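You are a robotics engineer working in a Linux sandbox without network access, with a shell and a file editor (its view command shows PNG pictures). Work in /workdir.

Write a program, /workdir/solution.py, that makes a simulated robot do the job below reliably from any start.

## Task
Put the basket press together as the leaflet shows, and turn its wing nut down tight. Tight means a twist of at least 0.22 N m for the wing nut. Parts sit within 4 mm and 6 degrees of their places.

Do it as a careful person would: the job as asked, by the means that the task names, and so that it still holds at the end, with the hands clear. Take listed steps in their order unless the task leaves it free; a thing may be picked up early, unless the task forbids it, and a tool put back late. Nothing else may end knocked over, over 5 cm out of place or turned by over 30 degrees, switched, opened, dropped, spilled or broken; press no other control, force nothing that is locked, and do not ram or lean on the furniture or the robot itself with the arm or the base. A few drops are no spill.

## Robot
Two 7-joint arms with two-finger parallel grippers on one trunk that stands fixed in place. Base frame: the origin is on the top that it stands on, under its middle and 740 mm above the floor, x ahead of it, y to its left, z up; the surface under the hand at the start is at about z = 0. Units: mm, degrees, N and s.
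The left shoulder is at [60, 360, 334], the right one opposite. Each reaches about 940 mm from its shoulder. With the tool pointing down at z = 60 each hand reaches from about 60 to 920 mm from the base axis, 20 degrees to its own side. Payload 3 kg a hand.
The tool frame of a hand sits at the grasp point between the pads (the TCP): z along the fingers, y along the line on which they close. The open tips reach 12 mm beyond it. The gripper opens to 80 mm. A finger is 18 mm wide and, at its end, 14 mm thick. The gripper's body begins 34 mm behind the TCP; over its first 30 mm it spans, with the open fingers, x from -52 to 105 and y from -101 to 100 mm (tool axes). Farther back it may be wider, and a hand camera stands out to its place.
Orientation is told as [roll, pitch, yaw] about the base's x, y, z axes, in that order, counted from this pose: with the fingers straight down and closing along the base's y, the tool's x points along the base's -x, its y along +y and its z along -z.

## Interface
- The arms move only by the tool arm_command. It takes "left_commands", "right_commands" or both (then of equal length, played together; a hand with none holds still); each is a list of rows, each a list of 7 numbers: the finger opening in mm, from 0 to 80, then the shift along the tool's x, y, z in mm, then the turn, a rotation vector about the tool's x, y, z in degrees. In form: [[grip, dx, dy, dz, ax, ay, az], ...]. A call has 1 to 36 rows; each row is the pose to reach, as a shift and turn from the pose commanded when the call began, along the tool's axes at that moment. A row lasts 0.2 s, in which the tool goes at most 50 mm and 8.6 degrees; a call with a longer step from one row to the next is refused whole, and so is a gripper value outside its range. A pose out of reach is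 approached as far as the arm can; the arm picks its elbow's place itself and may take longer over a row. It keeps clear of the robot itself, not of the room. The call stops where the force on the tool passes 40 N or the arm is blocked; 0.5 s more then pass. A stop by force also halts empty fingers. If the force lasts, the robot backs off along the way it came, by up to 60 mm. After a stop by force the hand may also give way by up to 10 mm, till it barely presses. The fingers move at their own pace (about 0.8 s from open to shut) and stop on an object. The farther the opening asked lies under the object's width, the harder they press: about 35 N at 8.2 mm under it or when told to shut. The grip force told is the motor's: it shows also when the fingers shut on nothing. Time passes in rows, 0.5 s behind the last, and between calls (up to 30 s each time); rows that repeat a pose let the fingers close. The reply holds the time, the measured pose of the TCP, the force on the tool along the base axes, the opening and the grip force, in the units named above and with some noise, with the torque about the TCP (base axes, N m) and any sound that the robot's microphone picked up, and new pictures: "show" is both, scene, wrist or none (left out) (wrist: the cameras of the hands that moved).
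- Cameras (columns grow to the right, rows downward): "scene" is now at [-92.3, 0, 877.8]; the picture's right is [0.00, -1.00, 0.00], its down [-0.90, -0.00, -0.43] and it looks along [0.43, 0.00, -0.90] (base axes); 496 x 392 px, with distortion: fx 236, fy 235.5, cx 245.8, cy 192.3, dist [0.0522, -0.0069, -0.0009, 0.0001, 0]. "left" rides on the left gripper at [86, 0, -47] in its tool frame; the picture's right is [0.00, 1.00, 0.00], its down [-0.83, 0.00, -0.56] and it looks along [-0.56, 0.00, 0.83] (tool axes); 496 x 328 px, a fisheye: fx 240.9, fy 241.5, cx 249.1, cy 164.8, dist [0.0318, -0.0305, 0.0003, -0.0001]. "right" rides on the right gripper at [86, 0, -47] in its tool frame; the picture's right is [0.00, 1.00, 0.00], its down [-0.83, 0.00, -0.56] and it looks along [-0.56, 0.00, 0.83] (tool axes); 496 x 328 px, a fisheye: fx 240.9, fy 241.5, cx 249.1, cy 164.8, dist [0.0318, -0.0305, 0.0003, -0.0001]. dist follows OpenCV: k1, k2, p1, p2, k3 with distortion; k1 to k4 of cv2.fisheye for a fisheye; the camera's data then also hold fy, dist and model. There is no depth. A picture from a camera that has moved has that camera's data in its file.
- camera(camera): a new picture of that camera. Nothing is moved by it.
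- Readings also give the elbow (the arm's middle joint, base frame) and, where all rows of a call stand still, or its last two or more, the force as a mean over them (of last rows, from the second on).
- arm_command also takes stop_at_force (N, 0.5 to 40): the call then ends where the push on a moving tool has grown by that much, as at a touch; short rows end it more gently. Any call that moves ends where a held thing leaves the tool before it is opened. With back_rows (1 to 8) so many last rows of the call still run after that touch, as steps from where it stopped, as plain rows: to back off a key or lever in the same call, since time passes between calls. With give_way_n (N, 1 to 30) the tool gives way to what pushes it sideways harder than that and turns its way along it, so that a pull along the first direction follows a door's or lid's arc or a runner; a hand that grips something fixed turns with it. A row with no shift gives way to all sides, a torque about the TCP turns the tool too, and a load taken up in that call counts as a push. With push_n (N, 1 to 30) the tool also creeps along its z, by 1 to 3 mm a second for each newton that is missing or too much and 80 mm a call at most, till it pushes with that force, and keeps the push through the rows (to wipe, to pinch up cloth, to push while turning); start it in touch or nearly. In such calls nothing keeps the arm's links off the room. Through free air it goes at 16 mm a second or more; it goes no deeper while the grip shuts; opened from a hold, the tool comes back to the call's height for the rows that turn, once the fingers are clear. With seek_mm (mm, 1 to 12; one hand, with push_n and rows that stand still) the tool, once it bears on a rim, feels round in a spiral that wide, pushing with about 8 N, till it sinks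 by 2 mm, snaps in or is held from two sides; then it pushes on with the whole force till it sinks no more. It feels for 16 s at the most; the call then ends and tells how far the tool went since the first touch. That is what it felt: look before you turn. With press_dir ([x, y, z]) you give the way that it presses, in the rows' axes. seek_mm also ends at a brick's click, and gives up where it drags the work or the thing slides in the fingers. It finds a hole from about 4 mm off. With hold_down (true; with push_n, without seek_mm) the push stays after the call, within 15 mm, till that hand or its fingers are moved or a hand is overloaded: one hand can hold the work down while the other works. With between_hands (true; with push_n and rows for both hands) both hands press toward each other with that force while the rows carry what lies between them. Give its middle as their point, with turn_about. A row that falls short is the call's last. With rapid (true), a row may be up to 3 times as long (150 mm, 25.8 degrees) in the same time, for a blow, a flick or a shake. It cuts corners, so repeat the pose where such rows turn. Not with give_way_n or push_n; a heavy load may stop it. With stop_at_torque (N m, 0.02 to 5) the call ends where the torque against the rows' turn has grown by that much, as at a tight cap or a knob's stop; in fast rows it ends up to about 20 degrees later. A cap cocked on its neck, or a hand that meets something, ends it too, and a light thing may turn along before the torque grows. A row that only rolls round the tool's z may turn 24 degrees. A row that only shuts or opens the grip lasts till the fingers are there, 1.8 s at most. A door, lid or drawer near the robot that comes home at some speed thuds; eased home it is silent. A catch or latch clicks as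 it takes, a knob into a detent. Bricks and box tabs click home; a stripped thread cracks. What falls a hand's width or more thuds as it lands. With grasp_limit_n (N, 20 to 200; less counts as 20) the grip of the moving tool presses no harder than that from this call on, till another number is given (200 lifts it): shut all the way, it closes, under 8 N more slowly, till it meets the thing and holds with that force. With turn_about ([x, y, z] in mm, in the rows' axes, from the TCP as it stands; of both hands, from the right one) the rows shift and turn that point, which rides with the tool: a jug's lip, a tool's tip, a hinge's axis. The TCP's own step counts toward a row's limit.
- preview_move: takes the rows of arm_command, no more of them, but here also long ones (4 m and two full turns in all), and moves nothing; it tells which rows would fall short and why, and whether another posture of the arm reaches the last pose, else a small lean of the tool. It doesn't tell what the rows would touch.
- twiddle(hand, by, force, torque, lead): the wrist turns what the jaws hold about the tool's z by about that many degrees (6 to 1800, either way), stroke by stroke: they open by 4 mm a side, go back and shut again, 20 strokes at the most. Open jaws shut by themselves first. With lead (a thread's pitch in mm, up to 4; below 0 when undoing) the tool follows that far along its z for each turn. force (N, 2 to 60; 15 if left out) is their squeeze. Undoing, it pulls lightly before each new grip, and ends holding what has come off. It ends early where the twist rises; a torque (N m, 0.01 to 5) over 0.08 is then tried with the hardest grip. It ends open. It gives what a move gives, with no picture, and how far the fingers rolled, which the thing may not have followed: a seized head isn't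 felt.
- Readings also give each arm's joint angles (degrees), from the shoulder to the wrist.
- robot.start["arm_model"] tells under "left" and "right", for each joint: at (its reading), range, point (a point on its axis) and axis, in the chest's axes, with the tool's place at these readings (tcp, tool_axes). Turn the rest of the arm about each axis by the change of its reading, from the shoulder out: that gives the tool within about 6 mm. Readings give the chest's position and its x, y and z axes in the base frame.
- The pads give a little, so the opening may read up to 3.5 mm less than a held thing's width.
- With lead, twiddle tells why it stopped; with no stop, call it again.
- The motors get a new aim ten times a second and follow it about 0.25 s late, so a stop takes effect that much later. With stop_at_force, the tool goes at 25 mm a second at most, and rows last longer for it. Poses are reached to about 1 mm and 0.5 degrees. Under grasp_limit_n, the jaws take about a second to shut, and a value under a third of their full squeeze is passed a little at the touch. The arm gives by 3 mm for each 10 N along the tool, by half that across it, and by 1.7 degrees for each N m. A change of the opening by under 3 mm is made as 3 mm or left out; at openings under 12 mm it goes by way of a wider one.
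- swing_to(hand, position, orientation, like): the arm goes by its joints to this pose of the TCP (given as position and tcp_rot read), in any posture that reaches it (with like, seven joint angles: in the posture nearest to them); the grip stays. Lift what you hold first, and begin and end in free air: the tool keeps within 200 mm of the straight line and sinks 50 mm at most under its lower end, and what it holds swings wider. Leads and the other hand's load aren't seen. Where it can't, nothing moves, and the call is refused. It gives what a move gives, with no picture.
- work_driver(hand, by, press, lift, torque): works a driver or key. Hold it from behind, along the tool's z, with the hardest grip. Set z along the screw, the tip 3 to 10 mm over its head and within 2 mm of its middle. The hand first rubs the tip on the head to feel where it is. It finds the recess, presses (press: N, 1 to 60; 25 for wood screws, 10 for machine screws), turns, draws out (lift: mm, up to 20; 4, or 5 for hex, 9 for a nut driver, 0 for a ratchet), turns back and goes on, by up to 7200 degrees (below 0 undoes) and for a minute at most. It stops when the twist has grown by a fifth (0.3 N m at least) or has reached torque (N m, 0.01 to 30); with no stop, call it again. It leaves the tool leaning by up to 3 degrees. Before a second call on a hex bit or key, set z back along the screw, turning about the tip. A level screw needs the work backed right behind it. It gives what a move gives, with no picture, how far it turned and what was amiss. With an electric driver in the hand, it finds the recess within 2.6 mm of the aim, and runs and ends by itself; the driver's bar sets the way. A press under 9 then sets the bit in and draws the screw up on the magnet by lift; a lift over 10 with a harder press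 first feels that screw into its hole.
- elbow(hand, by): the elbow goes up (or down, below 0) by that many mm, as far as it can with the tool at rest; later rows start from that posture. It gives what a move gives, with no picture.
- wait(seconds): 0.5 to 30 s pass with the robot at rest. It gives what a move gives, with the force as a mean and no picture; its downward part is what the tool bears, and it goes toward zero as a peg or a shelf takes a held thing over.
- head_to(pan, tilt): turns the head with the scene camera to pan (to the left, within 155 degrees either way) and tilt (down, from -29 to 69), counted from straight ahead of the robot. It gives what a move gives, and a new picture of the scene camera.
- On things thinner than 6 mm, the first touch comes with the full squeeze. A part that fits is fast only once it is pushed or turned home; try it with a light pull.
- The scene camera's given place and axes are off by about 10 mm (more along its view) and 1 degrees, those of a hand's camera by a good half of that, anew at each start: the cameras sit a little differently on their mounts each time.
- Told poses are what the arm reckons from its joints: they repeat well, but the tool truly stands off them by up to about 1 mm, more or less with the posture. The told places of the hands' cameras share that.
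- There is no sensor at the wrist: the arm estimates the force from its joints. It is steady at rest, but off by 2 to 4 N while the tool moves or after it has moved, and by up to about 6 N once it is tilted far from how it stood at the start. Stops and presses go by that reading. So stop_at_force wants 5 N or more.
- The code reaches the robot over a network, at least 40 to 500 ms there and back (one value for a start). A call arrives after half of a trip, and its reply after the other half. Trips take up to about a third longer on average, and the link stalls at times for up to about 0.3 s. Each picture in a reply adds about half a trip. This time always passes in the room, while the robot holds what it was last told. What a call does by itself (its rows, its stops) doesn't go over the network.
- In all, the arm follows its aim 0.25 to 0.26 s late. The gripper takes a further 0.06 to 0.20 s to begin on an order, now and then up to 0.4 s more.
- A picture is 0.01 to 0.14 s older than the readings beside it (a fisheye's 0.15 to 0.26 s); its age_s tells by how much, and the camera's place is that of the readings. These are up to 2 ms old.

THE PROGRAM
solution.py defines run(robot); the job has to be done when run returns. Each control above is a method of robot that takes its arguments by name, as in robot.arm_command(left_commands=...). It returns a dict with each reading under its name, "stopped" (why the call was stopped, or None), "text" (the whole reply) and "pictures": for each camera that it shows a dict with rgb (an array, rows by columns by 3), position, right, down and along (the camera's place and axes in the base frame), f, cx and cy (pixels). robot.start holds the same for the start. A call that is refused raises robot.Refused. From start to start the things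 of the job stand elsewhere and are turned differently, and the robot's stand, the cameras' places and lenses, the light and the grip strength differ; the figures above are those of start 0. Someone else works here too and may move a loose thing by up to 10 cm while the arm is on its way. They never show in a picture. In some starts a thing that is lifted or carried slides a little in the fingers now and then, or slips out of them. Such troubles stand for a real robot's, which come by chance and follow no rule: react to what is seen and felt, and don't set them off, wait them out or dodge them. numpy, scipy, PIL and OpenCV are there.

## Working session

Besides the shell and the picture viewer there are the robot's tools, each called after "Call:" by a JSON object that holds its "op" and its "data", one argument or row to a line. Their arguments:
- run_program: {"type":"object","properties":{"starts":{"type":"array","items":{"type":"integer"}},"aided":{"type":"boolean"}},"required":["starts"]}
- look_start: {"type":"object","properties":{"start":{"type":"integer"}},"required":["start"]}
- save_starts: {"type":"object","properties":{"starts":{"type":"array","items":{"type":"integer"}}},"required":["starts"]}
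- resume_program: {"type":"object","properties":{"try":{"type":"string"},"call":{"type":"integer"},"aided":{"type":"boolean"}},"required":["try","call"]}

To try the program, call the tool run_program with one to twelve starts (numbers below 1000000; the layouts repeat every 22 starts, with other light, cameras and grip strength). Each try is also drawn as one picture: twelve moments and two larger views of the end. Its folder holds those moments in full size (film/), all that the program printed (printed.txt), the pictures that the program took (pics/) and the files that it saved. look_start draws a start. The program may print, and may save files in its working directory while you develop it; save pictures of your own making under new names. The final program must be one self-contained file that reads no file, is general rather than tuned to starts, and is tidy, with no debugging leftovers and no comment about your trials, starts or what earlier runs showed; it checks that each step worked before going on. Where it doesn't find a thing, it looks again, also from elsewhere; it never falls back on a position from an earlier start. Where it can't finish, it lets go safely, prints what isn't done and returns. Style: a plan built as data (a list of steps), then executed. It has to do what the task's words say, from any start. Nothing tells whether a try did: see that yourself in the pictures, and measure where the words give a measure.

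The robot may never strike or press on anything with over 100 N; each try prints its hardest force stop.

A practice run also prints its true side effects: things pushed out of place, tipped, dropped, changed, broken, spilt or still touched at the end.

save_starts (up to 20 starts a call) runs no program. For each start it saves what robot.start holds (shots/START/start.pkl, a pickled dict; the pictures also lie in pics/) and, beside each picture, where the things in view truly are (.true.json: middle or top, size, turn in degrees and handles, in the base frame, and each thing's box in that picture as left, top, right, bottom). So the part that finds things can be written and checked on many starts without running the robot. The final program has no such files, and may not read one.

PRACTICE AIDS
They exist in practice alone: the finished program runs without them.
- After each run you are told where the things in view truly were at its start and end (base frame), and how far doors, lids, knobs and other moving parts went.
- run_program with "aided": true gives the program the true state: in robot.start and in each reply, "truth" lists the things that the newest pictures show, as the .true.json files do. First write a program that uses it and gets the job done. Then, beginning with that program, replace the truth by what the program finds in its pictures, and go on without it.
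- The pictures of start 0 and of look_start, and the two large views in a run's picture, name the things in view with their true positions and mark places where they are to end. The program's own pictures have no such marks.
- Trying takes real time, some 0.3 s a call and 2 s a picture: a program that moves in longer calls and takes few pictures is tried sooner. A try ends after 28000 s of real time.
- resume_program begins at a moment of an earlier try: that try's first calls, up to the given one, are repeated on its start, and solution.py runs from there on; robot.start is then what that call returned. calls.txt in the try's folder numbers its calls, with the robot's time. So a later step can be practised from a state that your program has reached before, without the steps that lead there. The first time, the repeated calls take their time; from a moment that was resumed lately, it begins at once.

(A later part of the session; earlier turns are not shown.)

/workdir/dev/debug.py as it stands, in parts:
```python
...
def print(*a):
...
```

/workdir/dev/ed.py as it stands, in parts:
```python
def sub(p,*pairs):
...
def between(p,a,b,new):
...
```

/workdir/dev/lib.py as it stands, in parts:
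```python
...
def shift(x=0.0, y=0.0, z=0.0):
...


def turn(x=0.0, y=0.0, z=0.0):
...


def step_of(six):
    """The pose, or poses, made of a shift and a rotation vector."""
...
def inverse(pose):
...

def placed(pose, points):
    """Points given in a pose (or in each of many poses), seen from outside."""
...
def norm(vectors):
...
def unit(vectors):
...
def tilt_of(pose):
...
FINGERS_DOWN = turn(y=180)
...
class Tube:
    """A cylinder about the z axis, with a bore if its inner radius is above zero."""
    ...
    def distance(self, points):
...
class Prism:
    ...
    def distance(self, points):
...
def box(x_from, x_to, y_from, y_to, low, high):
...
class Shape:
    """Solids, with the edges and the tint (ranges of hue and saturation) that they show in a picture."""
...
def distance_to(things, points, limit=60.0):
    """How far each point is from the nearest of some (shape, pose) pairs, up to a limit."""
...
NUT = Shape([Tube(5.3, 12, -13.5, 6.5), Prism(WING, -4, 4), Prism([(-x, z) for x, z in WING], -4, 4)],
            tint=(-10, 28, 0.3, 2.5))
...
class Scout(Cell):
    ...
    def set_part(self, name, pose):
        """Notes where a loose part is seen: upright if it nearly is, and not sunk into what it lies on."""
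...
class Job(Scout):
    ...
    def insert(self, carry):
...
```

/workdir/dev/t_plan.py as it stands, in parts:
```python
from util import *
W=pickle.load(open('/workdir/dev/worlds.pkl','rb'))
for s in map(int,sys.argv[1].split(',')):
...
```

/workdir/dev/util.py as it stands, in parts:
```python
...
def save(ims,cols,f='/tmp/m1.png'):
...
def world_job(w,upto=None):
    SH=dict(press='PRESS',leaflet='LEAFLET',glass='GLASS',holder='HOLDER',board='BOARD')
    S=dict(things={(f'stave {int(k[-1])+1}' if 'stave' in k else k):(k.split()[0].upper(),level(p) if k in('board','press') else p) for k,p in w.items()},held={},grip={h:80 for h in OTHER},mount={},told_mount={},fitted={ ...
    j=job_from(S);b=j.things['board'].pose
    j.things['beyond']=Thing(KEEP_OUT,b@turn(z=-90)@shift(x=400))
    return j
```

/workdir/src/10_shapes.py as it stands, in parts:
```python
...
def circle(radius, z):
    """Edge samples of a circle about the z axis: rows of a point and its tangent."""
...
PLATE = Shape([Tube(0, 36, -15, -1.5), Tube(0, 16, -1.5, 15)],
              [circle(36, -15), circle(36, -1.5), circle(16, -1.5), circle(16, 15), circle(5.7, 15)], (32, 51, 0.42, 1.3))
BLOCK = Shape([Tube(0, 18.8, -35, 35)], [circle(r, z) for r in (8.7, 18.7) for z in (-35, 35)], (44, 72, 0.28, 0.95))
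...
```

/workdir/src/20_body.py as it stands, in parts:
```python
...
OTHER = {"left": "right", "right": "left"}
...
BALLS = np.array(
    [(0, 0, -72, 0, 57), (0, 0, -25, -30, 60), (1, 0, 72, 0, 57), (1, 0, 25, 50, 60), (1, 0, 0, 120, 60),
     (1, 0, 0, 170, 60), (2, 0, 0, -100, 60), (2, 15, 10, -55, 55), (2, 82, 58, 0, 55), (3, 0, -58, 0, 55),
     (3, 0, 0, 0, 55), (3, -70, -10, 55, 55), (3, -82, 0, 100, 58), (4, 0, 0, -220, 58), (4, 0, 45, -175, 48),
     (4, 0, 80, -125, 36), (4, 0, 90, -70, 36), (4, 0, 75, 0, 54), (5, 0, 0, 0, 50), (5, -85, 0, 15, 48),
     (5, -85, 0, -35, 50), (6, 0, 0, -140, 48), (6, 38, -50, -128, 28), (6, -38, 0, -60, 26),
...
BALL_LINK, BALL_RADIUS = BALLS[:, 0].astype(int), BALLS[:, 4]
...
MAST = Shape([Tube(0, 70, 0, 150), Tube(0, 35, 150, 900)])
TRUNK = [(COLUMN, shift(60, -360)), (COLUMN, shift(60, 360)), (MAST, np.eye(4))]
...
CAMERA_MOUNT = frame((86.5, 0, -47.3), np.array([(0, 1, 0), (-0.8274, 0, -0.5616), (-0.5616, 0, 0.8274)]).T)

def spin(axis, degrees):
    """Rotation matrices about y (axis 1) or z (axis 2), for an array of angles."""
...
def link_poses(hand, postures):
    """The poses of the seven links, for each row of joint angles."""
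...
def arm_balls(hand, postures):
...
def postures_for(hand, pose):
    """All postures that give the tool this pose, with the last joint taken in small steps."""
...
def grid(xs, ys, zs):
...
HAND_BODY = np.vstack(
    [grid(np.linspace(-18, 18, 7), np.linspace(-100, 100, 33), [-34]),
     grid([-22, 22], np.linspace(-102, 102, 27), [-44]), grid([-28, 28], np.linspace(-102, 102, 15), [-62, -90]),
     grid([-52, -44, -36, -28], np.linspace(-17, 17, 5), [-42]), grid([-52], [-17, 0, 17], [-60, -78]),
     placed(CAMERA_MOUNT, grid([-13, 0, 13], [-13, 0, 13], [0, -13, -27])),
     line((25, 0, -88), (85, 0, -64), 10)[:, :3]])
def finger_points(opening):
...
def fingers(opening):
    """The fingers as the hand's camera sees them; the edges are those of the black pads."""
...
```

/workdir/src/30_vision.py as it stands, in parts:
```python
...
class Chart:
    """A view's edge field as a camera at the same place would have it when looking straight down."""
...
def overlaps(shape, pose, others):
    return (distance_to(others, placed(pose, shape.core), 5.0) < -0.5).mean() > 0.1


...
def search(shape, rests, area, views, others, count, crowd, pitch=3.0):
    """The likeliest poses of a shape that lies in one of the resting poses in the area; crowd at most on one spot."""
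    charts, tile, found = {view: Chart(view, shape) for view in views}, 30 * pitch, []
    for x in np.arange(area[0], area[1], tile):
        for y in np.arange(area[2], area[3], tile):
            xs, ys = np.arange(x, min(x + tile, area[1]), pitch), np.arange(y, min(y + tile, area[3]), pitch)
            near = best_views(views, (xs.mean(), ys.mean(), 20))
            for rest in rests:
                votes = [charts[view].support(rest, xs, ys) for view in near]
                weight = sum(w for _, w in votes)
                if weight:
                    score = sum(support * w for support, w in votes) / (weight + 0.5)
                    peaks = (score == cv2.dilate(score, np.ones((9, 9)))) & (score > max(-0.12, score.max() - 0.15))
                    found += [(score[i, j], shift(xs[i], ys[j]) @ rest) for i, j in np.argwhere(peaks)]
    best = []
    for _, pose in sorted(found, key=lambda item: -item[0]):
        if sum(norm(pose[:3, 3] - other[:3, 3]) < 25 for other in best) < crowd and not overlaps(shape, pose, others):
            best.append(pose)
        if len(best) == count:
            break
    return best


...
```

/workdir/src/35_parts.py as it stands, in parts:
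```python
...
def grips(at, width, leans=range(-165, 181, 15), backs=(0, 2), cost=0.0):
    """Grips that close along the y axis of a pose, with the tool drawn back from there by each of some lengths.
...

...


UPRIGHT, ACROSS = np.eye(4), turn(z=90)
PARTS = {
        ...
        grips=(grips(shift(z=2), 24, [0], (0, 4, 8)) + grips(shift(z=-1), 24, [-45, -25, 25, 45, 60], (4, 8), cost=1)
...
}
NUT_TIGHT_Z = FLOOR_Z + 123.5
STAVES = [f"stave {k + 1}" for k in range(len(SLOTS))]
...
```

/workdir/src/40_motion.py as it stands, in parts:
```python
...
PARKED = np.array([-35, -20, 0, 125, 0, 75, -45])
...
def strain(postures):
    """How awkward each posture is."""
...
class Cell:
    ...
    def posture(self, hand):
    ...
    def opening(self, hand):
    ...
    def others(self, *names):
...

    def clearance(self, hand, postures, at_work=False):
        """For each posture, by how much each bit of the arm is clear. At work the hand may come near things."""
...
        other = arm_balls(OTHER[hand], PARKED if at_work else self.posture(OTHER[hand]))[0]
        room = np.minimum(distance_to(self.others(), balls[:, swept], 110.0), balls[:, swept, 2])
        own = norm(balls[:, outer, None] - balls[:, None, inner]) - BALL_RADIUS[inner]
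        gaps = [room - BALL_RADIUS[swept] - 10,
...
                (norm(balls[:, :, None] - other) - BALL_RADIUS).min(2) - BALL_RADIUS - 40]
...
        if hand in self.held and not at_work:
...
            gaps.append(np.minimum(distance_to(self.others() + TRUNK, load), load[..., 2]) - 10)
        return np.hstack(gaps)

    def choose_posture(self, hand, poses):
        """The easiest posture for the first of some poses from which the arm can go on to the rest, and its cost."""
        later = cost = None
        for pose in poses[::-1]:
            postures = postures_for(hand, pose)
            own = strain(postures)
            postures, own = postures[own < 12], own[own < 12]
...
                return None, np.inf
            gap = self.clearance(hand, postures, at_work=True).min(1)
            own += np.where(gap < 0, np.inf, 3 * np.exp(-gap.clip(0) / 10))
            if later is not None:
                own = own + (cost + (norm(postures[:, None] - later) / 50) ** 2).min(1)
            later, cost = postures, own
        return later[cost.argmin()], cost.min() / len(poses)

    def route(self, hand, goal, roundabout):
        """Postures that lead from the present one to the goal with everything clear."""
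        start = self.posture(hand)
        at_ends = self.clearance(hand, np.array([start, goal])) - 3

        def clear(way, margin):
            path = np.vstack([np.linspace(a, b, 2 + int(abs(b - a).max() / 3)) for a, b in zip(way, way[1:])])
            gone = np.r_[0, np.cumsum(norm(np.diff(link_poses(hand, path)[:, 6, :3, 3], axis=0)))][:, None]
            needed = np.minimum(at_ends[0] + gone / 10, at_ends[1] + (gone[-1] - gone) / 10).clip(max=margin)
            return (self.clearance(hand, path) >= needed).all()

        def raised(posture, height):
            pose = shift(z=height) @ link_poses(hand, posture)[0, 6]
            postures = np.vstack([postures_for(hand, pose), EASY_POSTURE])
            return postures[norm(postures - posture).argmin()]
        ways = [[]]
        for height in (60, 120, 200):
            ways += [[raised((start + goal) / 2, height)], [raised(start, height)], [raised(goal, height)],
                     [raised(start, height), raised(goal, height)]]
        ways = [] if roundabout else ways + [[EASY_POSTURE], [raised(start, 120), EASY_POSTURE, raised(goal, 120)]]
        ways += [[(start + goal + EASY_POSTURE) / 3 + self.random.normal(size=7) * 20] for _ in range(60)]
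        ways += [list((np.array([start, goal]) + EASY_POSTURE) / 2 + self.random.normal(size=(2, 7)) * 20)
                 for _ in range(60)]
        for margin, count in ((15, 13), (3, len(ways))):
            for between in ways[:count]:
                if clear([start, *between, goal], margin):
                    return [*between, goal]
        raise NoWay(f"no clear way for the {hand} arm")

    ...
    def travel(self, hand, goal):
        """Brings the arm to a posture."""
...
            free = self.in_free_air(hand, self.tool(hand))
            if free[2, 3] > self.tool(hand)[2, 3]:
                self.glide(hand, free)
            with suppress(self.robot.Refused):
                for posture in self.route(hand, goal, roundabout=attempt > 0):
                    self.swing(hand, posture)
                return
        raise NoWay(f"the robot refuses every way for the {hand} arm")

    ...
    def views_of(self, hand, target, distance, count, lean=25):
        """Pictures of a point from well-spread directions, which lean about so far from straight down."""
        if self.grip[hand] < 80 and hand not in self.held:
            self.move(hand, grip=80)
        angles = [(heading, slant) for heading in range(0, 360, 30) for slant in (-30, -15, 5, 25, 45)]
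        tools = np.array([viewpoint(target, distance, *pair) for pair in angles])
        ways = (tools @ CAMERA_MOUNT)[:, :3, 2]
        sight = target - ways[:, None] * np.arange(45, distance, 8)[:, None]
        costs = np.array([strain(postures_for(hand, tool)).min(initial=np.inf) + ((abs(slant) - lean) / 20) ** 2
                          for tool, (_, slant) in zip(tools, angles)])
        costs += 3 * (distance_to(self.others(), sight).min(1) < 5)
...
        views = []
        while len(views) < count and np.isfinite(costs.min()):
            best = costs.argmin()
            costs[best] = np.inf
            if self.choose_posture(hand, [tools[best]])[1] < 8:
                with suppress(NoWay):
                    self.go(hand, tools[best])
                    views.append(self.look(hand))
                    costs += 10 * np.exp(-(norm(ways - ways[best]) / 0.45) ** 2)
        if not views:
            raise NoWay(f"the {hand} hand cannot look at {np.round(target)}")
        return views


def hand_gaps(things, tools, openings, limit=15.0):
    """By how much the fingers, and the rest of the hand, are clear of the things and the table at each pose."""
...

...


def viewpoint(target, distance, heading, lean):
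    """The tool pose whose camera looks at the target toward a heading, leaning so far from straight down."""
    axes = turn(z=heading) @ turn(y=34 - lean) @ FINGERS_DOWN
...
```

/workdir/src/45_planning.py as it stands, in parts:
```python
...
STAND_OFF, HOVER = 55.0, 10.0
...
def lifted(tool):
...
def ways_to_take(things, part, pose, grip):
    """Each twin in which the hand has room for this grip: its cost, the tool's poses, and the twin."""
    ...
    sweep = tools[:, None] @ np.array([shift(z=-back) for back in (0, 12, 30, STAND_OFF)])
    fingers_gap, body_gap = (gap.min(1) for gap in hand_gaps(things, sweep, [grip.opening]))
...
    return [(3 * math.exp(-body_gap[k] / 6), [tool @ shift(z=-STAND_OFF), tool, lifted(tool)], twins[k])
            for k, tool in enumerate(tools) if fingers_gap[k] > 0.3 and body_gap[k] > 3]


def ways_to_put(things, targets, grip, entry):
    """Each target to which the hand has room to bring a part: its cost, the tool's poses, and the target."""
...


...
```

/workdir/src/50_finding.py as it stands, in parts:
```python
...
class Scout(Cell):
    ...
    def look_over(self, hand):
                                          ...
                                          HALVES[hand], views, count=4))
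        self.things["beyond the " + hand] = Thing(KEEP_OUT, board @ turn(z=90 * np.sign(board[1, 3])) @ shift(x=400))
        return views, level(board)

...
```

```bash
cd /workdir/dev; cat > /tmp/e.py <<'E'
import sys;sys.path.insert(0,'/workdir/dev')
from ed import *
sub('src/20_body.py',
("COLUMN = Shape([Tube(0, 72, 0, 40), Tube(0, 58, 40, 334), box(-160, 0, -95, 95, 0, 100)])",
 "COLUMN = Shape([Tube(0, 71, 0, 100), Tube(0, 65, 100, 135), Tube(0, 58, 135, 334), box(-160, -45, -95, 95, 0, 100)])"),
("CAMERA_MOUNT =","TRUNK_MARGIN = 30.0  # the robot keeps its hands so far from its own body\nCAMERA_MOUNT ="))
between('src/40_motion.py','    def clearance','    def route','''    def clearance(self, hand, postures, at_work=False):
        """For each posture, by how much each bit of the arm is clear. At work the hand may come near things."""
        balls, tools = arm_balls(hand, postures), link_poses(hand, postures)[:, 6]
        outer, inner, on_hand = BALL_LINK >= 4, BALL_LINK <= 1, (BALL_LINK == 6) & (BALLS[:, 3] > -100)
        on_arm = (BALL_LINK >= 2) & ~on_hand
        swept = on_arm if at_work else on_arm | on_hand
        other = arm_balls(OTHER[hand], PARKED if at_work else self.posture(OTHER[hand]))[0]
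        room = np.minimum(distance_to(self.others(), balls[:, swept], 110.0), balls[:, swept, 2])
        own = norm(balls[:, outer, None] - balls[:, None, inner]) - BALL_RADIUS[inner]
        gaps = [room - BALL_RADIUS[swept] - 10,
                own.min(2) - BALL_RADIUS[outer] - 22,
                distance_to(TRUNK, balls[:, on_arm], 110.0) - BALL_RADIUS[on_arm] - TRUNK_MARGIN,
                (norm(balls[:, :, None] - other) - BALL_RADIUS).min(2) - BALL_RADIUS - 40]
        if not at_work:
            gaps.append(trunk_gap(tools, self.opening(hand))[:, None])
        if hand in self.held and not at_work:
            load = placed(tools @ self.held[hand].pose, self.held[hand].shape.surface[::4])
            gaps.append(np.minimum(distance_to(self.others() + TRUNK, load), load[..., 2]) - 10)
        return np.hstack(gaps)

    def choose_posture(self, hand, poses):
        """The easiest posture for the first of some poses from which the arm can go on to the rest, and its cost."""
        later = cost = None
        for pose in poses[::-1]:
            postures = postures_for(hand, pose)
            own = strain(postures)
            postures, own = postures[own < 12], own[own < 12]
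            if not len(postures) or trunk_gap(pose, 0) < 0:
                return None, np.inf
            gap = self.clearance(hand, postures, at_work=True).min(1)
            own += np.where(gap < 0, np.inf, 3 * np.exp(-gap.clip(0) / 10))
            if later is not None:
                own = own + (cost + (norm(postures[:, None] - later) / 50) ** 2).min(1)
            later, cost = postures, own
        return later[cost.argmin()], cost.min() / len(poses)

''')
sub('src/40_motion.py',
("for attempt in range(6):","for attempt in range(4):"),
("        costs[np.minimum(*hand_gaps(self.others(), tools, [80], 40.0)) < 40] = np.inf\n",
 "        costs[(np.minimum(*hand_gaps(self.others(), tools, [80], 40.0)) < 40) | (trunk_gap(tools, 80) < 10)] = np.inf\n"),
("def viewpoint(",'''def trunk_gap(tools, opening):
    """By how much the hand, at each pose, is outside the margin round the robot's body."""
    return distance_to(TRUNK, placed(tools, np.vstack([finger_points(opening), HAND_BODY]))).min(-1) - TRUNK_MARGIN


def viewpoint('''))
between('src/45_planning.py','    fingers_gap, body_gap = (gap.min(1)','def ways_to_put','''    fingers_gap, body_gap = (gap.min(1) for gap in hand_gaps(things, sweep, [grip.opening]))
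    body_gap = np.minimum(body_gap, trunk_gap(sweep, grip.opening).min(1) + 1)
    return [(3 * math.exp(-body_gap[k] / 6), [tool @ shift(z=-STAND_OFF), tool, lifted(tool)], twins[k])
            for k, tool in enumerate(tools) if fingers_gap[k] > 0.3 and body_gap[k] > 3]


''')
between('src/35_parts.py','''               + grips(shift(z=5) @ ACROSS, 58, [0, 25, 45]''','NUT_TIGHT_Z','''               + grips(shift(z=5) @ ACROSS, 58, [-35, -25, 0, 25, 45], (4, 8), cost=2.5)),
        pinches=(grips(shift(z=-1), 24, range(-175, 181, 5), (5, 9))
                 + askew(shift(z=5) @ ACROSS, 58, (-15, 0, 15), (4, 7, 10), cost=1)
                 + askew(shift(23, 0, 6), 8, range(-30, 31, 15), (4, 7), cost=1)
                 + askew(shift(23, 0, 3.5) @ turn(x=90), 21, range(-30, 31, 15), (6, 9), cost=3))),
}
''')
sub('src/35_parts.py',("UPRIGHT, ACROSS =",'''def askew(at, width, angles, backs, cost):
    """Grips that are turned by some angles from the one that fits; the part turns as the fingers close."""
    return [grip for angle in angles for grip in grips(at @ turn(z=angle), width, backs=backs, cost=cost + abs(angle) / 10)]


UPRIGHT, ACROSS ='''))
E
python3 /tmp/e.py; ./build.sh dev/debug.py dev/x1.py; (OMP_NUM_THREADS=1 python3 t_plan.py 14,16,0,9,17,18 nut & OMP_NUM_THREADS=1 python3 t_plan.py 1,2,3,7,15 nut,plate; wait); python3 -c "
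import pickle;print(pickle.load(open('worlds.pkl','rb')).keys())"
```

```text
1 pl:rg0/2.1 nu:rg17/4.7
14 nu:NONE[ 172. -365.   12.]
2 pl:rg0/2.7 nu:rg17/4.7
16 nu:NONE[ 166. -394.   12.]
0 nu:SHIFTrg565/6.6@[ 380. -380.   24.]t0 z[-0.32  0.63 -0.71]
9 nu:NONE[ 178. -329.   14.]
3 pl:rg0/2.1 nu:NONE[ 169. -492.   16.](4s)
17 nu:NONE[ 171. -395.   13.]
7 pl:rg0/2.0 nu:SHIFTrg422/12.7@[ 420. -440.   24.]t0 z[-0.55  0.1  -0.83]
18 nu:SHIFTrg565/7.3@[ 280. -280.   24.]t0 z[-0.6   0.38 -0.71]
15 pl:rg0/2.8 nu:rg17/4.9
dict_keys([0, 1, 2, 3, 7, 9, 14, 15, 16, 17, 18])
```

```bash
cd /workdir/dev; cat > t_nut.py <<'E'
from util import *
W=pickle.load(open('/workdir/dev/worlds.pkl','rb'))
F={'hub':(shift(z=-1),24,(-30,-15,0,15,30)),'tips':(shift(z=5)@ACROSS,58,(-20,-10,0,10,20)),'wing':(shift(23,0,6),8,range(-45,46,15)),'wingh':(shift(23,0,3.5)@turn(x=90),21,range(-45,46,15))}
for s in map(int,sys.argv[1].split(',')):
    j=world_job(W[s]);j.set_part('nut',j.things['nut'].pose)
    for n in('plate','collar','hoop','block'): del j.things[n]
    P=j.things['nut'].pose;print('--',s,P[:3,3],P[:3,0],tilt_of(P))
    for f,(at,w,yaws) in F.items():
        A=[(t,y,l,b) for t in (0,180) for y in yaws for l in range(-175,181,5) for b in(4,7,10)]
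        T=np.array([P@turn(z=t)@at@turn(z=y)@turn(y=l)@shift(z=b)@FINGERS_DOWN for t,y,l,b in A]);m=T[:,2,2]<-.3;T=T[m];A=np.array(A)[m]
        fg,bg=hand_gaps(j.others(),T,[w+10]);tg=trunk_gap(T,w+10);sc=np.minimum.reduce([fg+1.7,bg-1,tg])
        o=[]
        for i in np.argsort(-sc)[:40]:
            if sc[i]<2 and o: break
            c=[round(float(j.choose_posture(h,[T[i]@shift(z=-55),T[i],lifted(T[i])])[1]),1) for h in('right','left')]
            o.append((min(c),f"{A[i].tolist()} f{fg[i]:.0f} b{bg[i]:.0f} t{tg[i]:.0f} {c}"))
        print(f,(sc>2).sum(),*[x for _,x in sorted(o)[:3]],sep=' | ')
E
(OMP_NUM_THREADS=1 python3 t_nut.py 14,16,0,9 >/tmp/o1 & OMP_NUM_THREADS=1 python3 t_nut.py 17,3,7,18 >/tmp/o2; wait); cat /tmp/o1 /tmp/o2
```

```text
-- 17 [ 171.05 -394.75   13.5 ] [0.07 1.   0.  ] 8.537736462515939e-07
hub | 0 | [180, 30, 60, 10] f2 b-7 t-10 [inf, inf]
tips | 0 | [0, -20, -35, 10] f4 b4 t2 [inf, inf]
wing | 3 | [180, 30, 55, 10] f2 b7 t5 [inf, inf] | [180, 30, 55, 7] f2 b5 t3 [inf, inf] | [180, 45, 55, 10] f1 b7 t10 [inf, inf]
wingh | 0 | [180, 45, 90, 10] f-5 b-23 t-23 [inf, inf]
-- 3 [ 168.74 -492.44   15.81] [ 0.64 -0.76  0.07] 70.53424870584166
hub | 0 | [0, 30, 60, 10] f-10 b-35 t30 [inf, inf]
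tips | 0 | [0, -20, 130, 10] f-3 b-5 t-7 [inf, inf]
wing | 0 | [0, 45, 65, 10] f1 b-8 t30 [1.2, inf]
wingh | 14 | [0, 45, 130, 10] f1 b5 t30 [2.0, inf] | [0, 45, 135, 10] f1 b14 t30 [2.5, inf] | [0, 45, 140, 10] f1 b14 t30 [2.9, inf]Traceback (most recent call last):
  File "/workdir/dev/t_nut.py", line 6, in <module>
    for n in('plate','collar','hoop','block'): del j.things[n]
                                                   ~~~~~~~~^^^
KeyError: 'block'
Traceback (most recent call last):
  File "/workdir/dev/t_nut.py", line 6, in <module>
    for n in('plate','collar','hoop','block'): del j.things[n]
                                                   ~~~~~~~~^^^
KeyError: 'block'
```

```bash
cd /workdir/dev; sed -i "s/: del j.things\[n\]/: j.things.pop(n,0)/" t_nut.py; cat > /tmp/a.py <<'E'
from util import *
W=pickle.load(open('/workdir/dev/worlds.pkl','rb'))
W[3]['nut']=shift(167,-496,13.5)@turn(z=129);pickle.dump(W,open('/workdir/dev/worlds.pkl','wb'))
j=world_job(W[17]);j.set_part('nut',j.things['nut'].pose)
for n in('plate','collar','hoop','block'): j.things.pop(n,0)
print({k:t.pose[:3,3].round().tolist() for k,t in j.things.items() if 'stave' not in k})
T=j.things['nut'].pose@turn(z=180)@shift(23,0,6)@turn(z=30)@turn(y=55)@shift(z=10)@FINGERS_DOWN;print(T)
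for P in (T@shift(z=-55),T,lifted(T)):
    q=postures_for('right',P);c=j.clearance('right',q,True);i=c.min(1).argmax();print(trunk_gap(P,0),q[i],strain(q[i:i+1]),c[i].min(),c[i].argmin(),c.shape)
E
PYTHONPATH=$PYTHONPATH:/workdir/dev python3 /tmp/a.py; (OMP_NUM_THREADS=1 python3 t_nut.py 14,16,0,9 >/tmp/o1 & OMP_NUM_THREADS=1 python3 t_nut.py 3,7,18 >/tmp/o2; wait); cat /tmp/o1 /tmp/o2
```

```text
{'press': [294.0, -20.0, 0.0], 'leaflet': [613.0, -33.0, 0.0], 'glass': [311.0, -583.0, -4.0], 'holder': [226.0, -543.0, -1.0], 'nut': [171.0, -395.0, 13.0], 'board': [346.0, -293.0, 0.0], 'beyond': [370.0, -692.0, 0.0]}
[[  -0.25    0.9    -0.36  173.17]
 [   0.51    0.44    0.73 -425.05]
 [   0.82    0.     -0.57   25.24]
 [   0.      0.      0.      1.  ]]
30.0 [-142.84  -58.6   112.06  154.04   56.46   94.74  -36.5 ] [7.65] -4.058883214966372 14 (149, 95)
9.195477609953883 [  19.78  -94.8  -122.47  157.3   -71.8   106.11   68.5 ] [9.08] 1.2144383020161982 15 (138, 95)
22.06798558269182 [ 56.71  95.75 -69.25 155.67  72.35 128.57 -50.  ] [7.2] 20.0 41 (152, 95)
-- 14 [ 172.36 -364.66   12.38] [ 0.36 -0.9   0.26] 87.81729383406595
hub | 0 | [180, 30, -85, 10] f-11 b-27 t-19 [inf, inf]
tips | 0 | [0, -20, 145, 10] f0 b-5 t-9 [inf, inf]
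wing | 0 | [0, 45, 110, 10] f-1 b-2 t-2 [inf, inf]
wingh | 0 | [0, -30, 135, 10] f-2 b6 t1 [8.2, inf]
-- 16 [ 166.04 -393.5    12.05] [ 0.1  -0.96  0.25] 89.13468768304892
hub | 0 | [180, 30, -90, 10] f-12 b-29 t-15 [inf, inf]
tips | 0 | [0, -20, 145, 10] f-1 b-5 t-10 [inf, inf]
wing | 0 | [0, 45, 110, 10] f-1 b-3 t-4 [inf, inf]
wingh | 0 | [0, -45, 140, 10] f-2 b10 t-1 [inf, inf]
-- 0 [ 182.43 -391.48   23.5 ] [-0.21  0.98  0.  ] 0.0
hub | 6 | [180, 30, 55, 10] f2 b8 t5 [1.0, inf] | [180, 30, 55, 7] f2 b8 t3 [1.0, inf] | [180, 30, 60, 10] f2 b3 t5 [1.0, inf]
tips | 18 | [180, -10, 55, 10] f4 b6 t14 [0.8, inf] | [180, -10, 55, 7] f4 b4 t11 [0.8, inf] | [180, -20, 55, 10] f4 b6 t16 [0.8, inf]
wing | 21 | [180, 30, 50, 10] f2 b7 t16 [1.0, inf] | [180, 30, 50, 4] f1 b4 t12 [1.0, inf] | [180, 30, 50, 7] f2 b6 t14 [1.0, inf]
wingh | 0 | [180, 45, 90, 10] f5 b-13 t5 [2.9, inf]
-- 9 [ 177.82 -329.3    13.5 ] [0.51 0.86 0.  ] 0.0
hub | 0 | [180, -15, -35, 10] f-4 b-3 t0 [inf, 2.5]
tips | 0 | [180, 20, 50, 10] f4 b2 t-1 [inf, inf]
wing | 10 | [0, -30, 50, 10] f1 b3 t19 [0.9, 2.7] | [0, -45, 50, 10] f1 b3 t19 [0.9, 2.8] | [0, -15, 50, 10] f1 b3 t17 [1.0, 3.1]
wingh | 0 | [0, 45, 90, 10] f-5 b-23 t2 [1.4, 3.5]
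-- 3 [ 167.  -496.    13.5] [-0.63  0.78  0.  ] 8.537736462515939e-07
hub | 92 | [180, 15, 45, 7] f3 b6 t30 [1.0, inf] | [180, 30, 40, 10] f3 b9 t30 [1.1, inf] | [180, 30, 40, 7] f3 b7 t29 [1.1, inf]
tips | 2 | [0, 20, 55, 10] f1 b4 t6 [1.8, inf] | [0, 20, 50, 10] f1 b5 t3 [1.9, inf]
wing | 115 | [180, 15, 40, 10] f2 b15 t30 [0.9, inf] | [180, 0, 40, 10] f2 b15 t30 [1.0, inf] | [180, -15, 40, 10] f2 b15 t30 [1.1, inf]
wingh | 0 | [0, -45, -90, 10] f-5 b-23 t14 [inf, inf]
-- 7 [ 179.04 -434.5    17.39] [0.82 0.4  0.41] 26.348399881959505
hub | 14 | [0, -30, 70, 10] f3 b7 t11 [1.1, inf] | [0, -30, 70, 7] f4 b5 t8 [1.1, inf] | [0, -15, 70, 10] f4 b7 t6 [1.5, inf]
tips | 2 | [0, 20, -45, 10] f1 b9 t12 [8.9, inf] | [0, 20, -40, 10] f1 b15 t6 [inf, inf]
wing | 42 | [0, -15, 80, 10] f3 b10 t30 [0.8, inf] | [0, -15, 85, 10] f3 b4 t30 [0.8, inf] | [0, -30, 75, 10] f3 b15 t28 [0.8, inf]
wingh | 10 | [0, 45, 40, 10] f2 b3 t22 [1.5, inf] | [0, 45, 45, 7] f1 b5 t17 [1.9, inf] | [0, 45, 50, 10] f3 b11 t15 [2.5, inf]
-- 18 [ 175.46 -318.37   23.5 ] [-0.68  0.74  0.  ] 0.0
hub | 0 | [180, 30, 50, 10] f2 b6 t-1 [1.1, inf]
tips | 11 | [180, -10, 55, 10] f4 b6 t11 [0.9, 2.9] | [180, -10, 55, 7] f4 b4 t8 [0.9, 2.9] | [180, -20, 55, 10] f4 b6 t13 [0.9, 2.8]
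wing | 18 | [180, 45, 55, 10] f1 b7 t21 [0.8, 4.5] | [180, 30, 50, 10] f2 b13 t11 [0.9, inf] | [180, 30, 55, 10] f2 b7 t17 [0.9, inf]
wingh | 0 | [180, 45, 90, 10] f-5 b-13 t-3 [inf, inf]
```

```bash
cd /workdir/dev; sed -i 's/b@turn(z=-90)@shift(x=400))/b@turn(z=-90)@shift(400,0,-160))/' util.py; cat > t_nut2.py <<'E'
from util import *
W=pickle.load(open('/workdir/dev/worlds.pkl','rb'));rng=np.random.default_rng(0)
G=grid(np.arange(-29,29,1)+.5,np.arange(-12,12,1)+.5,np.arange(-13.5,13.5,1)+.5);G=G[NUT.distance(G)<0]
for s in map(int,sys.argv[1].split(',')):
    j=world_job(W[s]);j.set_part('nut',j.things['nut'].pose)
    for n in('plate','collar','hoop','block'): j.things.pop(n,0)
    P=j.things['nut'].pose;print('--',s)
    for w in (31,40,50):
        N=9000
        A=np.c_[rng.choice([0,0,0,180],N),rng.uniform(20,32,N),rng.uniform(-60,60,N),rng.uniform(-25,25,N),rng.uniform(-180,180,N),rng.uniform(4,16,N),rng.uniform(-1,1,N)*(w-22)/2].round()
        A[A[:,0]==0,4]=rng.uniform(60,170,(A[:,0]==0).sum()).round()
        T=np.array([P@turn(z=t)@shift(x,0,3.5)@turn(x=90)@turn(z=y)@turn(x=r)@turn(y=l)@shift(0,o,b)@FINGERS_DOWN for t,x,y,r,l,b,o in A]);m=(T[:,2,2]<-.3);T=T[m];A=A[m]
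        tg=trunk_gap(T,w);m=tg>1;T=T[m];A=A[m];tg=tg[m]
        fg,bg=hand_gaps(j.others(),T,[w]);sc=np.minimum.reduce([2*fg+1.7,bg-1,tg]);n=0
        print('opening',w,(sc>2).sum())
        for i in np.argsort(-sc)[:100]:
            L=placed(inverse(T[i])@P,G);L=L[(abs(L[:,0])<9)&(L[:,2]<11)&(L[:,2]>-5)&(abs(L[:,1])<w/2)]
            if sc[i]<2 or n>4: break
            if len(L)<350: continue
            c=[round(float(j.choose_posture(h,[T[i]@shift(z=-55),T[i],lifted(T[i])])[1]),1) for h in('right','left')];n+=1
            print(f"{A[i].astype(int).tolist()} vol{len(L)} wid{np.ptp(L[:,1]):.0f} f{fg[i]:.0f} b{bg[i]:.0f} t{tg[i]:.0f} {c}",T[i][:3,2],T[i][:3,0],T[i][:3,3])
E
(OMP_NUM_THREADS=1 python3 t_nut2.py 14 >/tmp/o1 & OMP_NUM_THREADS=1 python3 t_nut2.py 16 >/tmp/o2; wait); cat /tmp/o1 /tmp/o2; python3 t_nut.py 17
```

```text
-- 14
opening 31 15
[0, 24, -48, 25, 140, 12, 1] vol544 wid20 f1 b4 t3 [inf, inf] [-0.44  0.33 -0.84] [ 0.85 -0.16 -0.51] [ 182.6  -392.3    28.66]
[0, 22, -31, 19, 132, 14, -3] vol445 wid20 f1 b4 t2 [inf, inf] [-0.41  0.44 -0.8 ] [ 0.72 -0.39 -0.58] [ 184.35 -389.34   29.97]
[0, 25, -39, 21, 137, 12, -1] vol416 wid19 f2 b7 t2 [inf, inf] [-0.42  0.37 -0.83] [ 0.79 -0.3  -0.53] [ 183.41 -391.84   29.25]
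opening 40 12
[0, 31, -39, 12, 134, 8, -4] vol458 wid22 f0 b3 t8 [7.8, inf] [-0.51  0.28 -0.81] [ 0.72 -0.38 -0.58] [ 186.08 -392.48   27.22]
opening 50 14
-- 16
opening 31 4
opening 40 5
opening 50 9
[0, 24, -50, 21, 138, 12, -8] vol576 wid35 f3 b7 t4 [inf, inf] [-0.39  0.4  -0.82] [ 0.75 -0.37 -0.54] [ 173.8  -415.13   29.27]
[0, 28, -59, 7, 142, 14, -11] vol394 wid36 f0 b12 t5 [inf, inf] [-0.51  0.14 -0.85] [ 0.75 -0.41 -0.52] [ 177.04 -412.93   29.87]
[0, 23, -60, 13, 138, 12, -13] vol1551 wid42 f2 b4 t7 [inf, inf] [-0.53  0.23 -0.81] [ 0.74 -0.33 -0.58] [ 176.39 -406.89   27.6 ]
[0, 26, -53, 10, 137, 11, -14] vol1058 wid41 f1 b4 t7 [inf, inf] [-0.51  0.27 -0.82] [ 0.69 -0.44 -0.57] [ 177.83 -409.83   27.07]
-- 17 [ 171.05 -394.75   13.5 ] [0.07 1.   0.  ] 8.537736462515939e-07
hub | 0 | [180, 30, 60, 10] f2 b-7 t-10 [inf, inf]
tips | 0 | [0, -20, -35, 10] f4 b4 t2 [inf, inf]
wing | 3 | [180, 30, 55, 10] f2 b7 t5 [2.3, inf] | [180, 30, 55, 7] f2 b5 t3 [inf, inf] | [180, 45, 55, 10] f1 b7 t10 [inf, inf]
wingh | 0 | [180, 45, 90, 10] f-5 b-23 t-23 [inf, inf]
```

```bash
cd /workdir/dev; cat > /tmp/a.py <<'E'
from util import *
W=pickle.load(open('/workdir/dev/worlds.pkl','rb'))
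for s in (int(sys.argv[1]),):
    j=world_job(W[s]);c=j.things['nut'].pose[:3,3]
    for n in('nut','plate','collar','hoop','block'): j.things.pop(n,0)
    oth=j.others();u=unit((c-(60,-360,0))*(1,1,0))
    A=[(a,l,r) for a in range(-90,91,10) for l in range(25,75,5) for r in range(0,360,10)]
    R=np.array([turn(z=a)@turn(y=l)@turn(z=r)@FINGERS_DOWN for a,l,r in A])
    for w in (80,):
     for side in(1,-1):
      F=finger_points(w);F=F[F[:,1]*side>0];low=placed(R,F)[...,2].min(1)
      for dx in (0,4):
       for h in (3,8,13):
        T=R.copy();T[:,:3,3]=c*(1,1,0)+dx*u-placed(R,[(0,side*(w/2+7),10)])[:,0]*(1,1,0);T[:,2,3]=h-low
        k=trunk_gap(T,w);I=np.flatnonzero(k>0);out=[];ok=[]
        if len(I):
            f,g=hand_gaps(oth,T[I],[w]);ok=np.flatnonzero((g>3)&(f>1))
            for i in ok[np.argsort(-np.minimum(g[ok]-3,k[I][ok]))][:12]:
                out.append(([round(float(j.choose_posture(hd,[T[I[i]]])[1]),1) for hd in('right','left')],A[I[i]],round(float(g[i])),round(float(k[I[i]]))))
        print(s,w,side,dx,h,len(ok),*[o for o in out if min(o[0])<9][:3])
E
export PYTHONPATH=$PYTHONPATH:/workdir/dev OMP_NUM_THREADS=1; (python3 /tmp/a.py 14 >/tmp/o1 & python3 /tmp/a.py 16 >/tmp/o2; wait); cat /tmp/o1 /tmp/o2
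```

```text
14 80 1 0 3 9 ([1.7, 4.2], (30, 45, 350), 6, 1) ([2.1, 4.9], (30, 40, 0), 7, 1) ([1.8, 4.4], (40, 45, 350), 6, 1)
14 80 1 0 8 31 ([1.2, 4.1], (20, 50, 350), 5, 2) ([7.4, inf], (-30, 45, 220), 5, 2) ([1.4, 4.6], (20, 45, 0), 6, 2)
14 80 1 0 13 81 ([1.2, 4.1], (20, 50, 350), 10, 2) ([7.6, inf], (-30, 45, 220), 10, 2) ([1.0, inf], (0, 60, 340), 5, 5)
14 80 1 4 3 25 ([3.9, 5.8], (30, 35, 0), 13, 5) ([2.7, 4.9], (40, 40, 350), 11, 4) ([1.9, 4.7], (30, 40, 0), 7, 5)
14 80 1 4 8 56 ([1.6, 4.2], (30, 45, 350), 11, 5) ([2.0, 5.2], (20, 40, 0), 12, 5) ([2.0, 4.9], (30, 40, 0), 12, 5)
14 80 1 4 13 122 ([7.5, inf], (-30, 45, 220), 10, 6) ([1.2, 4.1], (20, 50, 350), 10, 6) ([1.1, 3.6], (30, 55, 340), 10, 6)
14 80 -1 0 3 7 ([1.6, inf], (-40, 45, 10), 6, 1) ([1.8, inf], (-50, 45, 10), 6, 1) ([6.5, 8.2], (30, 25, 170), 6, 0)
14 80 -1 0 8 26 ([3.2, 6.0], (10, 45, 150), 5, 3) ([1.2, inf], (-30, 50, 10), 5, 2) ([inf, 5.3], (30, 45, 140), 5, 2)
14 80 -1 0 13 71 ([0.9, inf], (-30, 60, 20), 6, 3) ([3.8, 6.0], (10, 45, 150), 8, 3) ([7.3, 6.3], (20, 45, 140), 10, 2)
14 80 -1 4 3 19 ([2.4, inf], (-50, 40, 10), 11, 4) ([1.6, inf], (-60, 50, 20), 6, 4) ([1.4, inf], (-50, 50, 20), 6, 4)
14 80 -1 4 8 52 ([1.6, inf], (-40, 45, 10), 11, 5) ([1.7, inf], (-50, 45, 10), 11, 5) ([7.0, inf], (20, 25, 180), 8, 5)
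14 80 -1 4 13 113 ([1.3, 4.9], (-20, 45, 0), 11, 6) ([6.6, 5.9], (20, 45, 140), 10, 6) ([1.1, inf], (-30, 50, 10), 10, 6)
16 80 1 0 3 0
16 80 1 0 8 9 ([5.7, inf], (-50, 50, 230), 6, 1) ([1.5, inf], (-20, 60, 350), 4, 3) ([1.0, inf], (-10, 55, 350), 4, 3)
16 80 1 0 13 36 ([1.2, inf], (-20, 60, 350), 9, 3) ([5.1, inf], (-50, 55, 230), 6, 2) ([1.0, inf], (-10, 60, 340), 5, 4)
16 80 1 4 3 18 ([7.6, inf], (-70, 35, 210), 7, 3) ([3.2, 6.5], (30, 40, 350), 11, 3) ([6.9, inf], (-60, 30, 200), 6, 3)
16 80 1 4 8 51 ([1.0, inf], (-20, 55, 350), 10, 3) ([1.9, 5.5], (30, 45, 350), 11, 3) ([6.4, inf], (-50, 25, 190), 11, 3)
16 80 1 4 13 107 ([3.2, inf], (-30, 60, 350), 9, 7) ([1.1, inf], (-20, 60, 350), 9, 7) ([5.8, inf], (-50, 50, 230), 8, 6)
16 80 -1 0 3 3 ([8.2, inf], (-10, 30, 180), 4, 1) ([8.8, inf], (10, 35, 160), 6, 0)
16 80 -1 0 8 17 ([3.3, inf], (0, 45, 150), 5, 2) ([3.3, inf], (10, 45, 150), 5, 2) ([0.9, inf], (-40, 60, 30), 4, 3)
16 80 -1 0 13 54 ([0.8, inf], (-30, 60, 20), 6, 4) ([0.8, inf], (-20, 60, 20), 6, 3) ([0.9, inf], (-40, 60, 30), 9, 3)
16 80 -1 4 3 22 ([1.5, inf], (-70, 50, 20), 6, 3) ([2.4, inf], (-60, 40, 10), 11, 3) ([7.8, inf], (10, 40, 150), 7, 3)
16 80 -1 4 8 58 ([1.6, inf], (-50, 45, 10), 11, 4) ([1.7, inf], (-60, 45, 10), 11, 3) ([1.5, inf], (-70, 50, 10), 6, 4)
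16 80 -1 4 13 115 ([3.2, inf], (0, 45, 150), 10, 6) ([3.1, inf], (10, 45, 150), 10, 6) ([7.9, inf], (0, 40, 160), 9, 6)
```

```bash
cd /workdir/dev; cat > /tmp/e.py <<'E'
import sys;sys.path.insert(0,'/workdir/dev')
from ed import *
# parts
between('src/35_parts.py','''               + grips(shift(z=5) @ ACROSS, 58, [-35''','NUT_TIGHT_Z','''               + grips(shift(z=5) @ ACROSS, 58, [-25, 0, 25, 45, 55], (4, 8), cost=2.5)),
        pinches=(askew(shift(z=-1), 24, (5, 9), cost=0) + askew(shift(z=5) @ ACROSS, 58, (4, 7, 10), cost=1)
                 + askew(shift(23, 0, 6), 8, (5, 9), cost=2) + askew(shift(23, 0, 3.5) @ turn(x=90), 21, (6, 10), cost=3))),
}
''')
between('src/35_parts.py','def askew','UPRIGHT, ACROSS','''def askew(at, width, backs, cost):
    """Grips of every lean, also turned a little from the way that fits: the part turns as the fingers close."""
    return [grip for angle in (0, -12, 12)
            for grip in grips(at @ turn(z=angle), width, range(-170, 181, 10), backs, cost + abs(angle) / 8)]


''')
sub('src/10_shapes.py',
("""              [circle(36, -15), circle(36, -1.5), circle(16, -1.5), circle(16, 15), circle(5.7, 15)], (32, 51, 0.42, 1.3))""",
 """              [circle(*pair) for pair in ((5.7, -15), (36, -15), (36, -1.5), (16, -1.5), (16, 15), (5.7, 15))],
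              (32, 51, 0.42, 1.3))"""))
sub('src/30_vision.py',
("""    return (distance_to(others, placed(pose, shape.core), 5.0) < -0.5).mean() > 0.1""",
 """    core = placed(pose, shape.core)
    return (distance_to(others, core, 5.0) < -0.5).mean() > 0.1 or placed(pose, shape.surface)[:, 2].min() < -6"""),
("""    charts, tile, found = {view: Chart(view, shape) for view in views}, 30 * pitch, []
    for x in np.arange(area[0], area[1], tile):
        for y in np.arange(area[2], area[3], tile):
            xs, ys = np.arange(x, min(x + tile, area[1]), pitch), np.arange(y, min(y + tile, area[3]), pitch)
""","""    def strips(start, end):
        return np.array_split(np.arange(start, end, pitch), math.ceil((end - start - 1) / (30 * pitch)))
    charts, found = {view: Chart(view, shape) for view in views}, []
    for xs in strips(*area[:2]):
        for ys in strips(*area[2:]):
"""))
sub('src/50_finding.py',("@ shift(x=400))","@ shift(400, 0, -150))"))
open('/workdir/src/45_planning.py','a').write('''

def plan_shove(cell, name, length=40.0):
    """A hand, and the poses between which one of its open fingers hooks a part toward more room; or None."""
    (shape, pose), open_hand = cell.things[name], fingers(80)
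    points = placed(pose, shape.surface[::4])
    foot = np.r_[pose[:2, 3], points[:, 2].min()]
    # A trial: the fingertip's place; the tool's heading, lean and roll; which finger; the shove's heading.
    span = np.array([shape.radius + 15, shape.radius + 15, 10, 180, 30, 40, 1, 180])
    trials = (0, 0, 15, 0, 30, 0, 0, 0) + cell.random.uniform(-span, span, (12000, 8))
    for spread in (0.15, 0.1, 0.06, 0.03, 0.0):
        starts = np.tile(np.eye(4), (len(trials), 1, 1))
        starts[:, :3, :3] = spin(2, trials[:, 3]) @ spin(1, trials[:, 4]) @ spin(2, trials[:, 5]) @ FINGERS_DOWN[:3, :3]
        starts[:, :3, 3] = foot + trials[:, :3] - 47 * np.sign(trials[:, 6:7]) * starts[:, :3, 1] - 8 * starts[:, :3, 2]
        ways = spin(2, trials[:, 7])[..., 0]
        paths = step_of(np.linspace(0, length, 6)[:, None, None] * np.c_[ways, 0 * ways]) @ starts
        room = distance_to(cell.others(name, "board") + TRUNK, foot + (0, 0, 15) + np.r_[[(0, 0, 0)], 10 * ways], 200.0)
        touched = open_hand.distance(placed(np.linalg.inv(paths), points)) < 0
        gain = np.logical_or.accumulate(touched).mean((0, 2)) * ((room[1:] - room[0]) / 10 - 0.4)
        trials, paths, gain = trials[gain > 0], paths[:, gain > 0], gain[gain > 0]
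        gap = trunk_gap(paths[::5], 80).min(0) - 1
        for things, tools in ((cell.others(), paths[0]), (cell.others(name), paths[-1])):
            fingers_gap, body_gap = hand_gaps(things, tools, [80])
            gap = np.minimum.reduce([gap, fingers_gap - 2, body_gap - 4])
        best = np.argsort(-np.log(gain) - gap.clip(max=0.5) / (0.2 + 60 * spread))[:150]
        trials = np.repeat(trials[best], 20, axis=0) + cell.random.normal(size=(20 * len(best), 8)) * span * spread
    for k in best[gap[best] > 0]:
        for hand in sorted(OTHER, reverse=bool(pose[1, 3] < 0)):
            if cell.choose_posture(hand, [paths[0, k] @ shift(z=-STAND_OFF), paths[0, k], paths[-1, k]])[1] < 8:
                return hand, paths[0, k], paths[-1, k]
    return None
''')
E
python3 /tmp/e.py; ./build.sh dev/debug.py dev/x1.py; cat > t_shove.py <<'E'
from util import *
W=pickle.load(open('/workdir/dev/worlds.pkl','rb'));ims=[]
for s in map(int,sys.argv[1].split(',')):
    j=world_job(W[s]);j.set_part('nut',j.things['nut'].pose)
    for n in('plate','collar','hoop','block'): j.things.pop(n,0)
    for k in range(2):
        t=time.time();r=plan_shove(j,'nut');P=j.things['nut'].pose
        im=np.full((360,360,3),255,'uint8');pt=lambda p:(int(150+(p[0]-P[0,3])*2.2),int(180-(p[1]-P[1,3])*2.2))
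        for rad in(71,101):cv2.circle(im,pt((60,-360)),int(rad*2.2),(0,0,0))
        cv2.polylines(im,[np.array([pt(p) for p in placed(j.things['board'].pose,[(-145,-120,0),(-145,120,0),(145,120,0),(145,-120,0)])])],True,(150,100,0))
        for p in placed(P,NUT.surface): cv2.circle(im,pt(p),1,(int(p[2]*9),0,0),-1)
        if r:
            print(s,r[0],r[1][:3,3],r[1][:3,2],(r[2]-r[1])[:3,3],placed(r[1],finger_points(80))[:,2].min().round(1),trunk_gap(r[1],80).round(1),round(time.time()-t),flush=True)
            for T,c in((r[1],(0,160,0)),(r[2],(0,0,255))):
                for p in placed(T,finger_points(80)):
                    if p[2]<30: cv2.circle(im,pt(p),2,c,-1)
        else: print(s,None,round(time.time()-t))
        ims.append(im)
save(ims,4,sys.argv[2])
E
export OMP_NUM_THREADS=1; (python3 t_shove.py 14,16 /tmp/a1.png >/tmp/o1 & python3 t_shove.py 17,9 /tmp/a2.png >/tmp/o2; wait); cat /tmp/o1 /tmp/o2; python3 -c "
import cv2,numpy as np;cv2.imwrite('/tmp/m1.png',np.vstack([cv2.imread('/tmp/a1.png'),cv2.imread('/tmp/a2.png')]))"
```

```text
Traceback (most recent call last):
  File "/workdir/dev/t_shove.py", line 7, in <module>
    t=time.time();r=plan_shove(j,'nut');P=j.things['nut'].pose
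                    ~~~~~~~~~~^^^^^^^^^
  File "/workdir/dev/lib.py", line 1055, in plan_shove
    paths = step_of(np.linspace(0, length, 6)[:, None, None] * np.c_[ways, 0 * ways]) @ starts
            ~~~~~~~^^^^^^^^^^^^^^^^^^^^^^^^^^^^^^^^^^^^^^^^^^^^^^^^^^^^^^^^^^^^^^^^^^
  File "/workdir/dev/lib.py", line 44, in step_of
    pose[..., :3, :3] = Rotation.from_rotvec(six[..., 3:], degrees=True).as_matrix()
                        ~~~~~~~~~~~~~~~~~~~~^^^^^^^^^^^^^^^^^^^^^^^^^^^^
  File "scipy/spatial/transform/_rotation.pyx", line 1280, in scipy.spatial.transform._rotation.Rotation.from_rotvec
ValueError: Expected `rot_vec` to have shape (3,) or (N, 3), got (6, 12000, 3)
Traceback (most recent call last):
  File "/workdir/dev/t_shove.py", line 7, in <module>
    t=time.time();r=plan_shove(j,'nut');P=j.things['nut'].pose
                    ~~~~~~~~~~^^^^^^^^^
  File "/workdir/dev/lib.py", line 1055, in plan_shove
    paths = step_of(np.linspace(0, length, 6)[:, None, None] * np.c_[ways, 0 * ways]) @ starts
            ~~~~~~~^^^^^^^^^^^^^^^^^^^^^^^^^^^^^^^^^^^^^^^^^^^^^^^^^^^^^^^^^^^^^^^^^^
  File "/workdir/dev/lib.py", line 44, in step_of
    pose[..., :3, :3] = Rotation.from_rotvec(six[..., 3:], degrees=True).as_matrix()
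                        ~~~~~~~~~~~~~~~~~~~~^^^^^^^^^^^^^^^^^^^^^^^^^^^^
  File "scipy/spatial/transform/_rotation.pyx", line 1280, in scipy.spatial.transform._rotation.Rotation.from_rotvec
ValueError: Expected `rot_vec` to have shape (3,) or (N, 3), got (6, 12000, 3)
[ WARN:0@0.009] global loadsave.cpp:275 findDecoder imread_('/tmp/a1.png'): can't open/read file: check file path/integrity
[ WARN:0@0.009] global loadsave.cpp:275 findDecoder imread_('/tmp/a2.png'): can't open/read file: check file path/integrity
Traceback (most recent call last):
  File "<string>", line 2, in <module>
    import cv2,numpy as np;cv2.imwrite('/tmp/m1.png',np.vstack([cv2.imread('/tmp/a1.png'),cv2.imread('/tmp/a2.png')]))
                           ~~~~~~~~~~~^^^^^^^^^^^^^^^^^^^^^^^^^^^^^^^^^^^^^^^^^^^^^^^^^^^^^^^^^^^^^^^^^^^^^^^^^^^^^^^^
cv2.error: OpenCV(4.12.0) :-1: error: (-5:Bad argument) in function 'imwrite'
> Overload resolution failed:
>  - img data type = object is not supported
>  - Expected Ptr<cv::UMat> for argument 'img'
```

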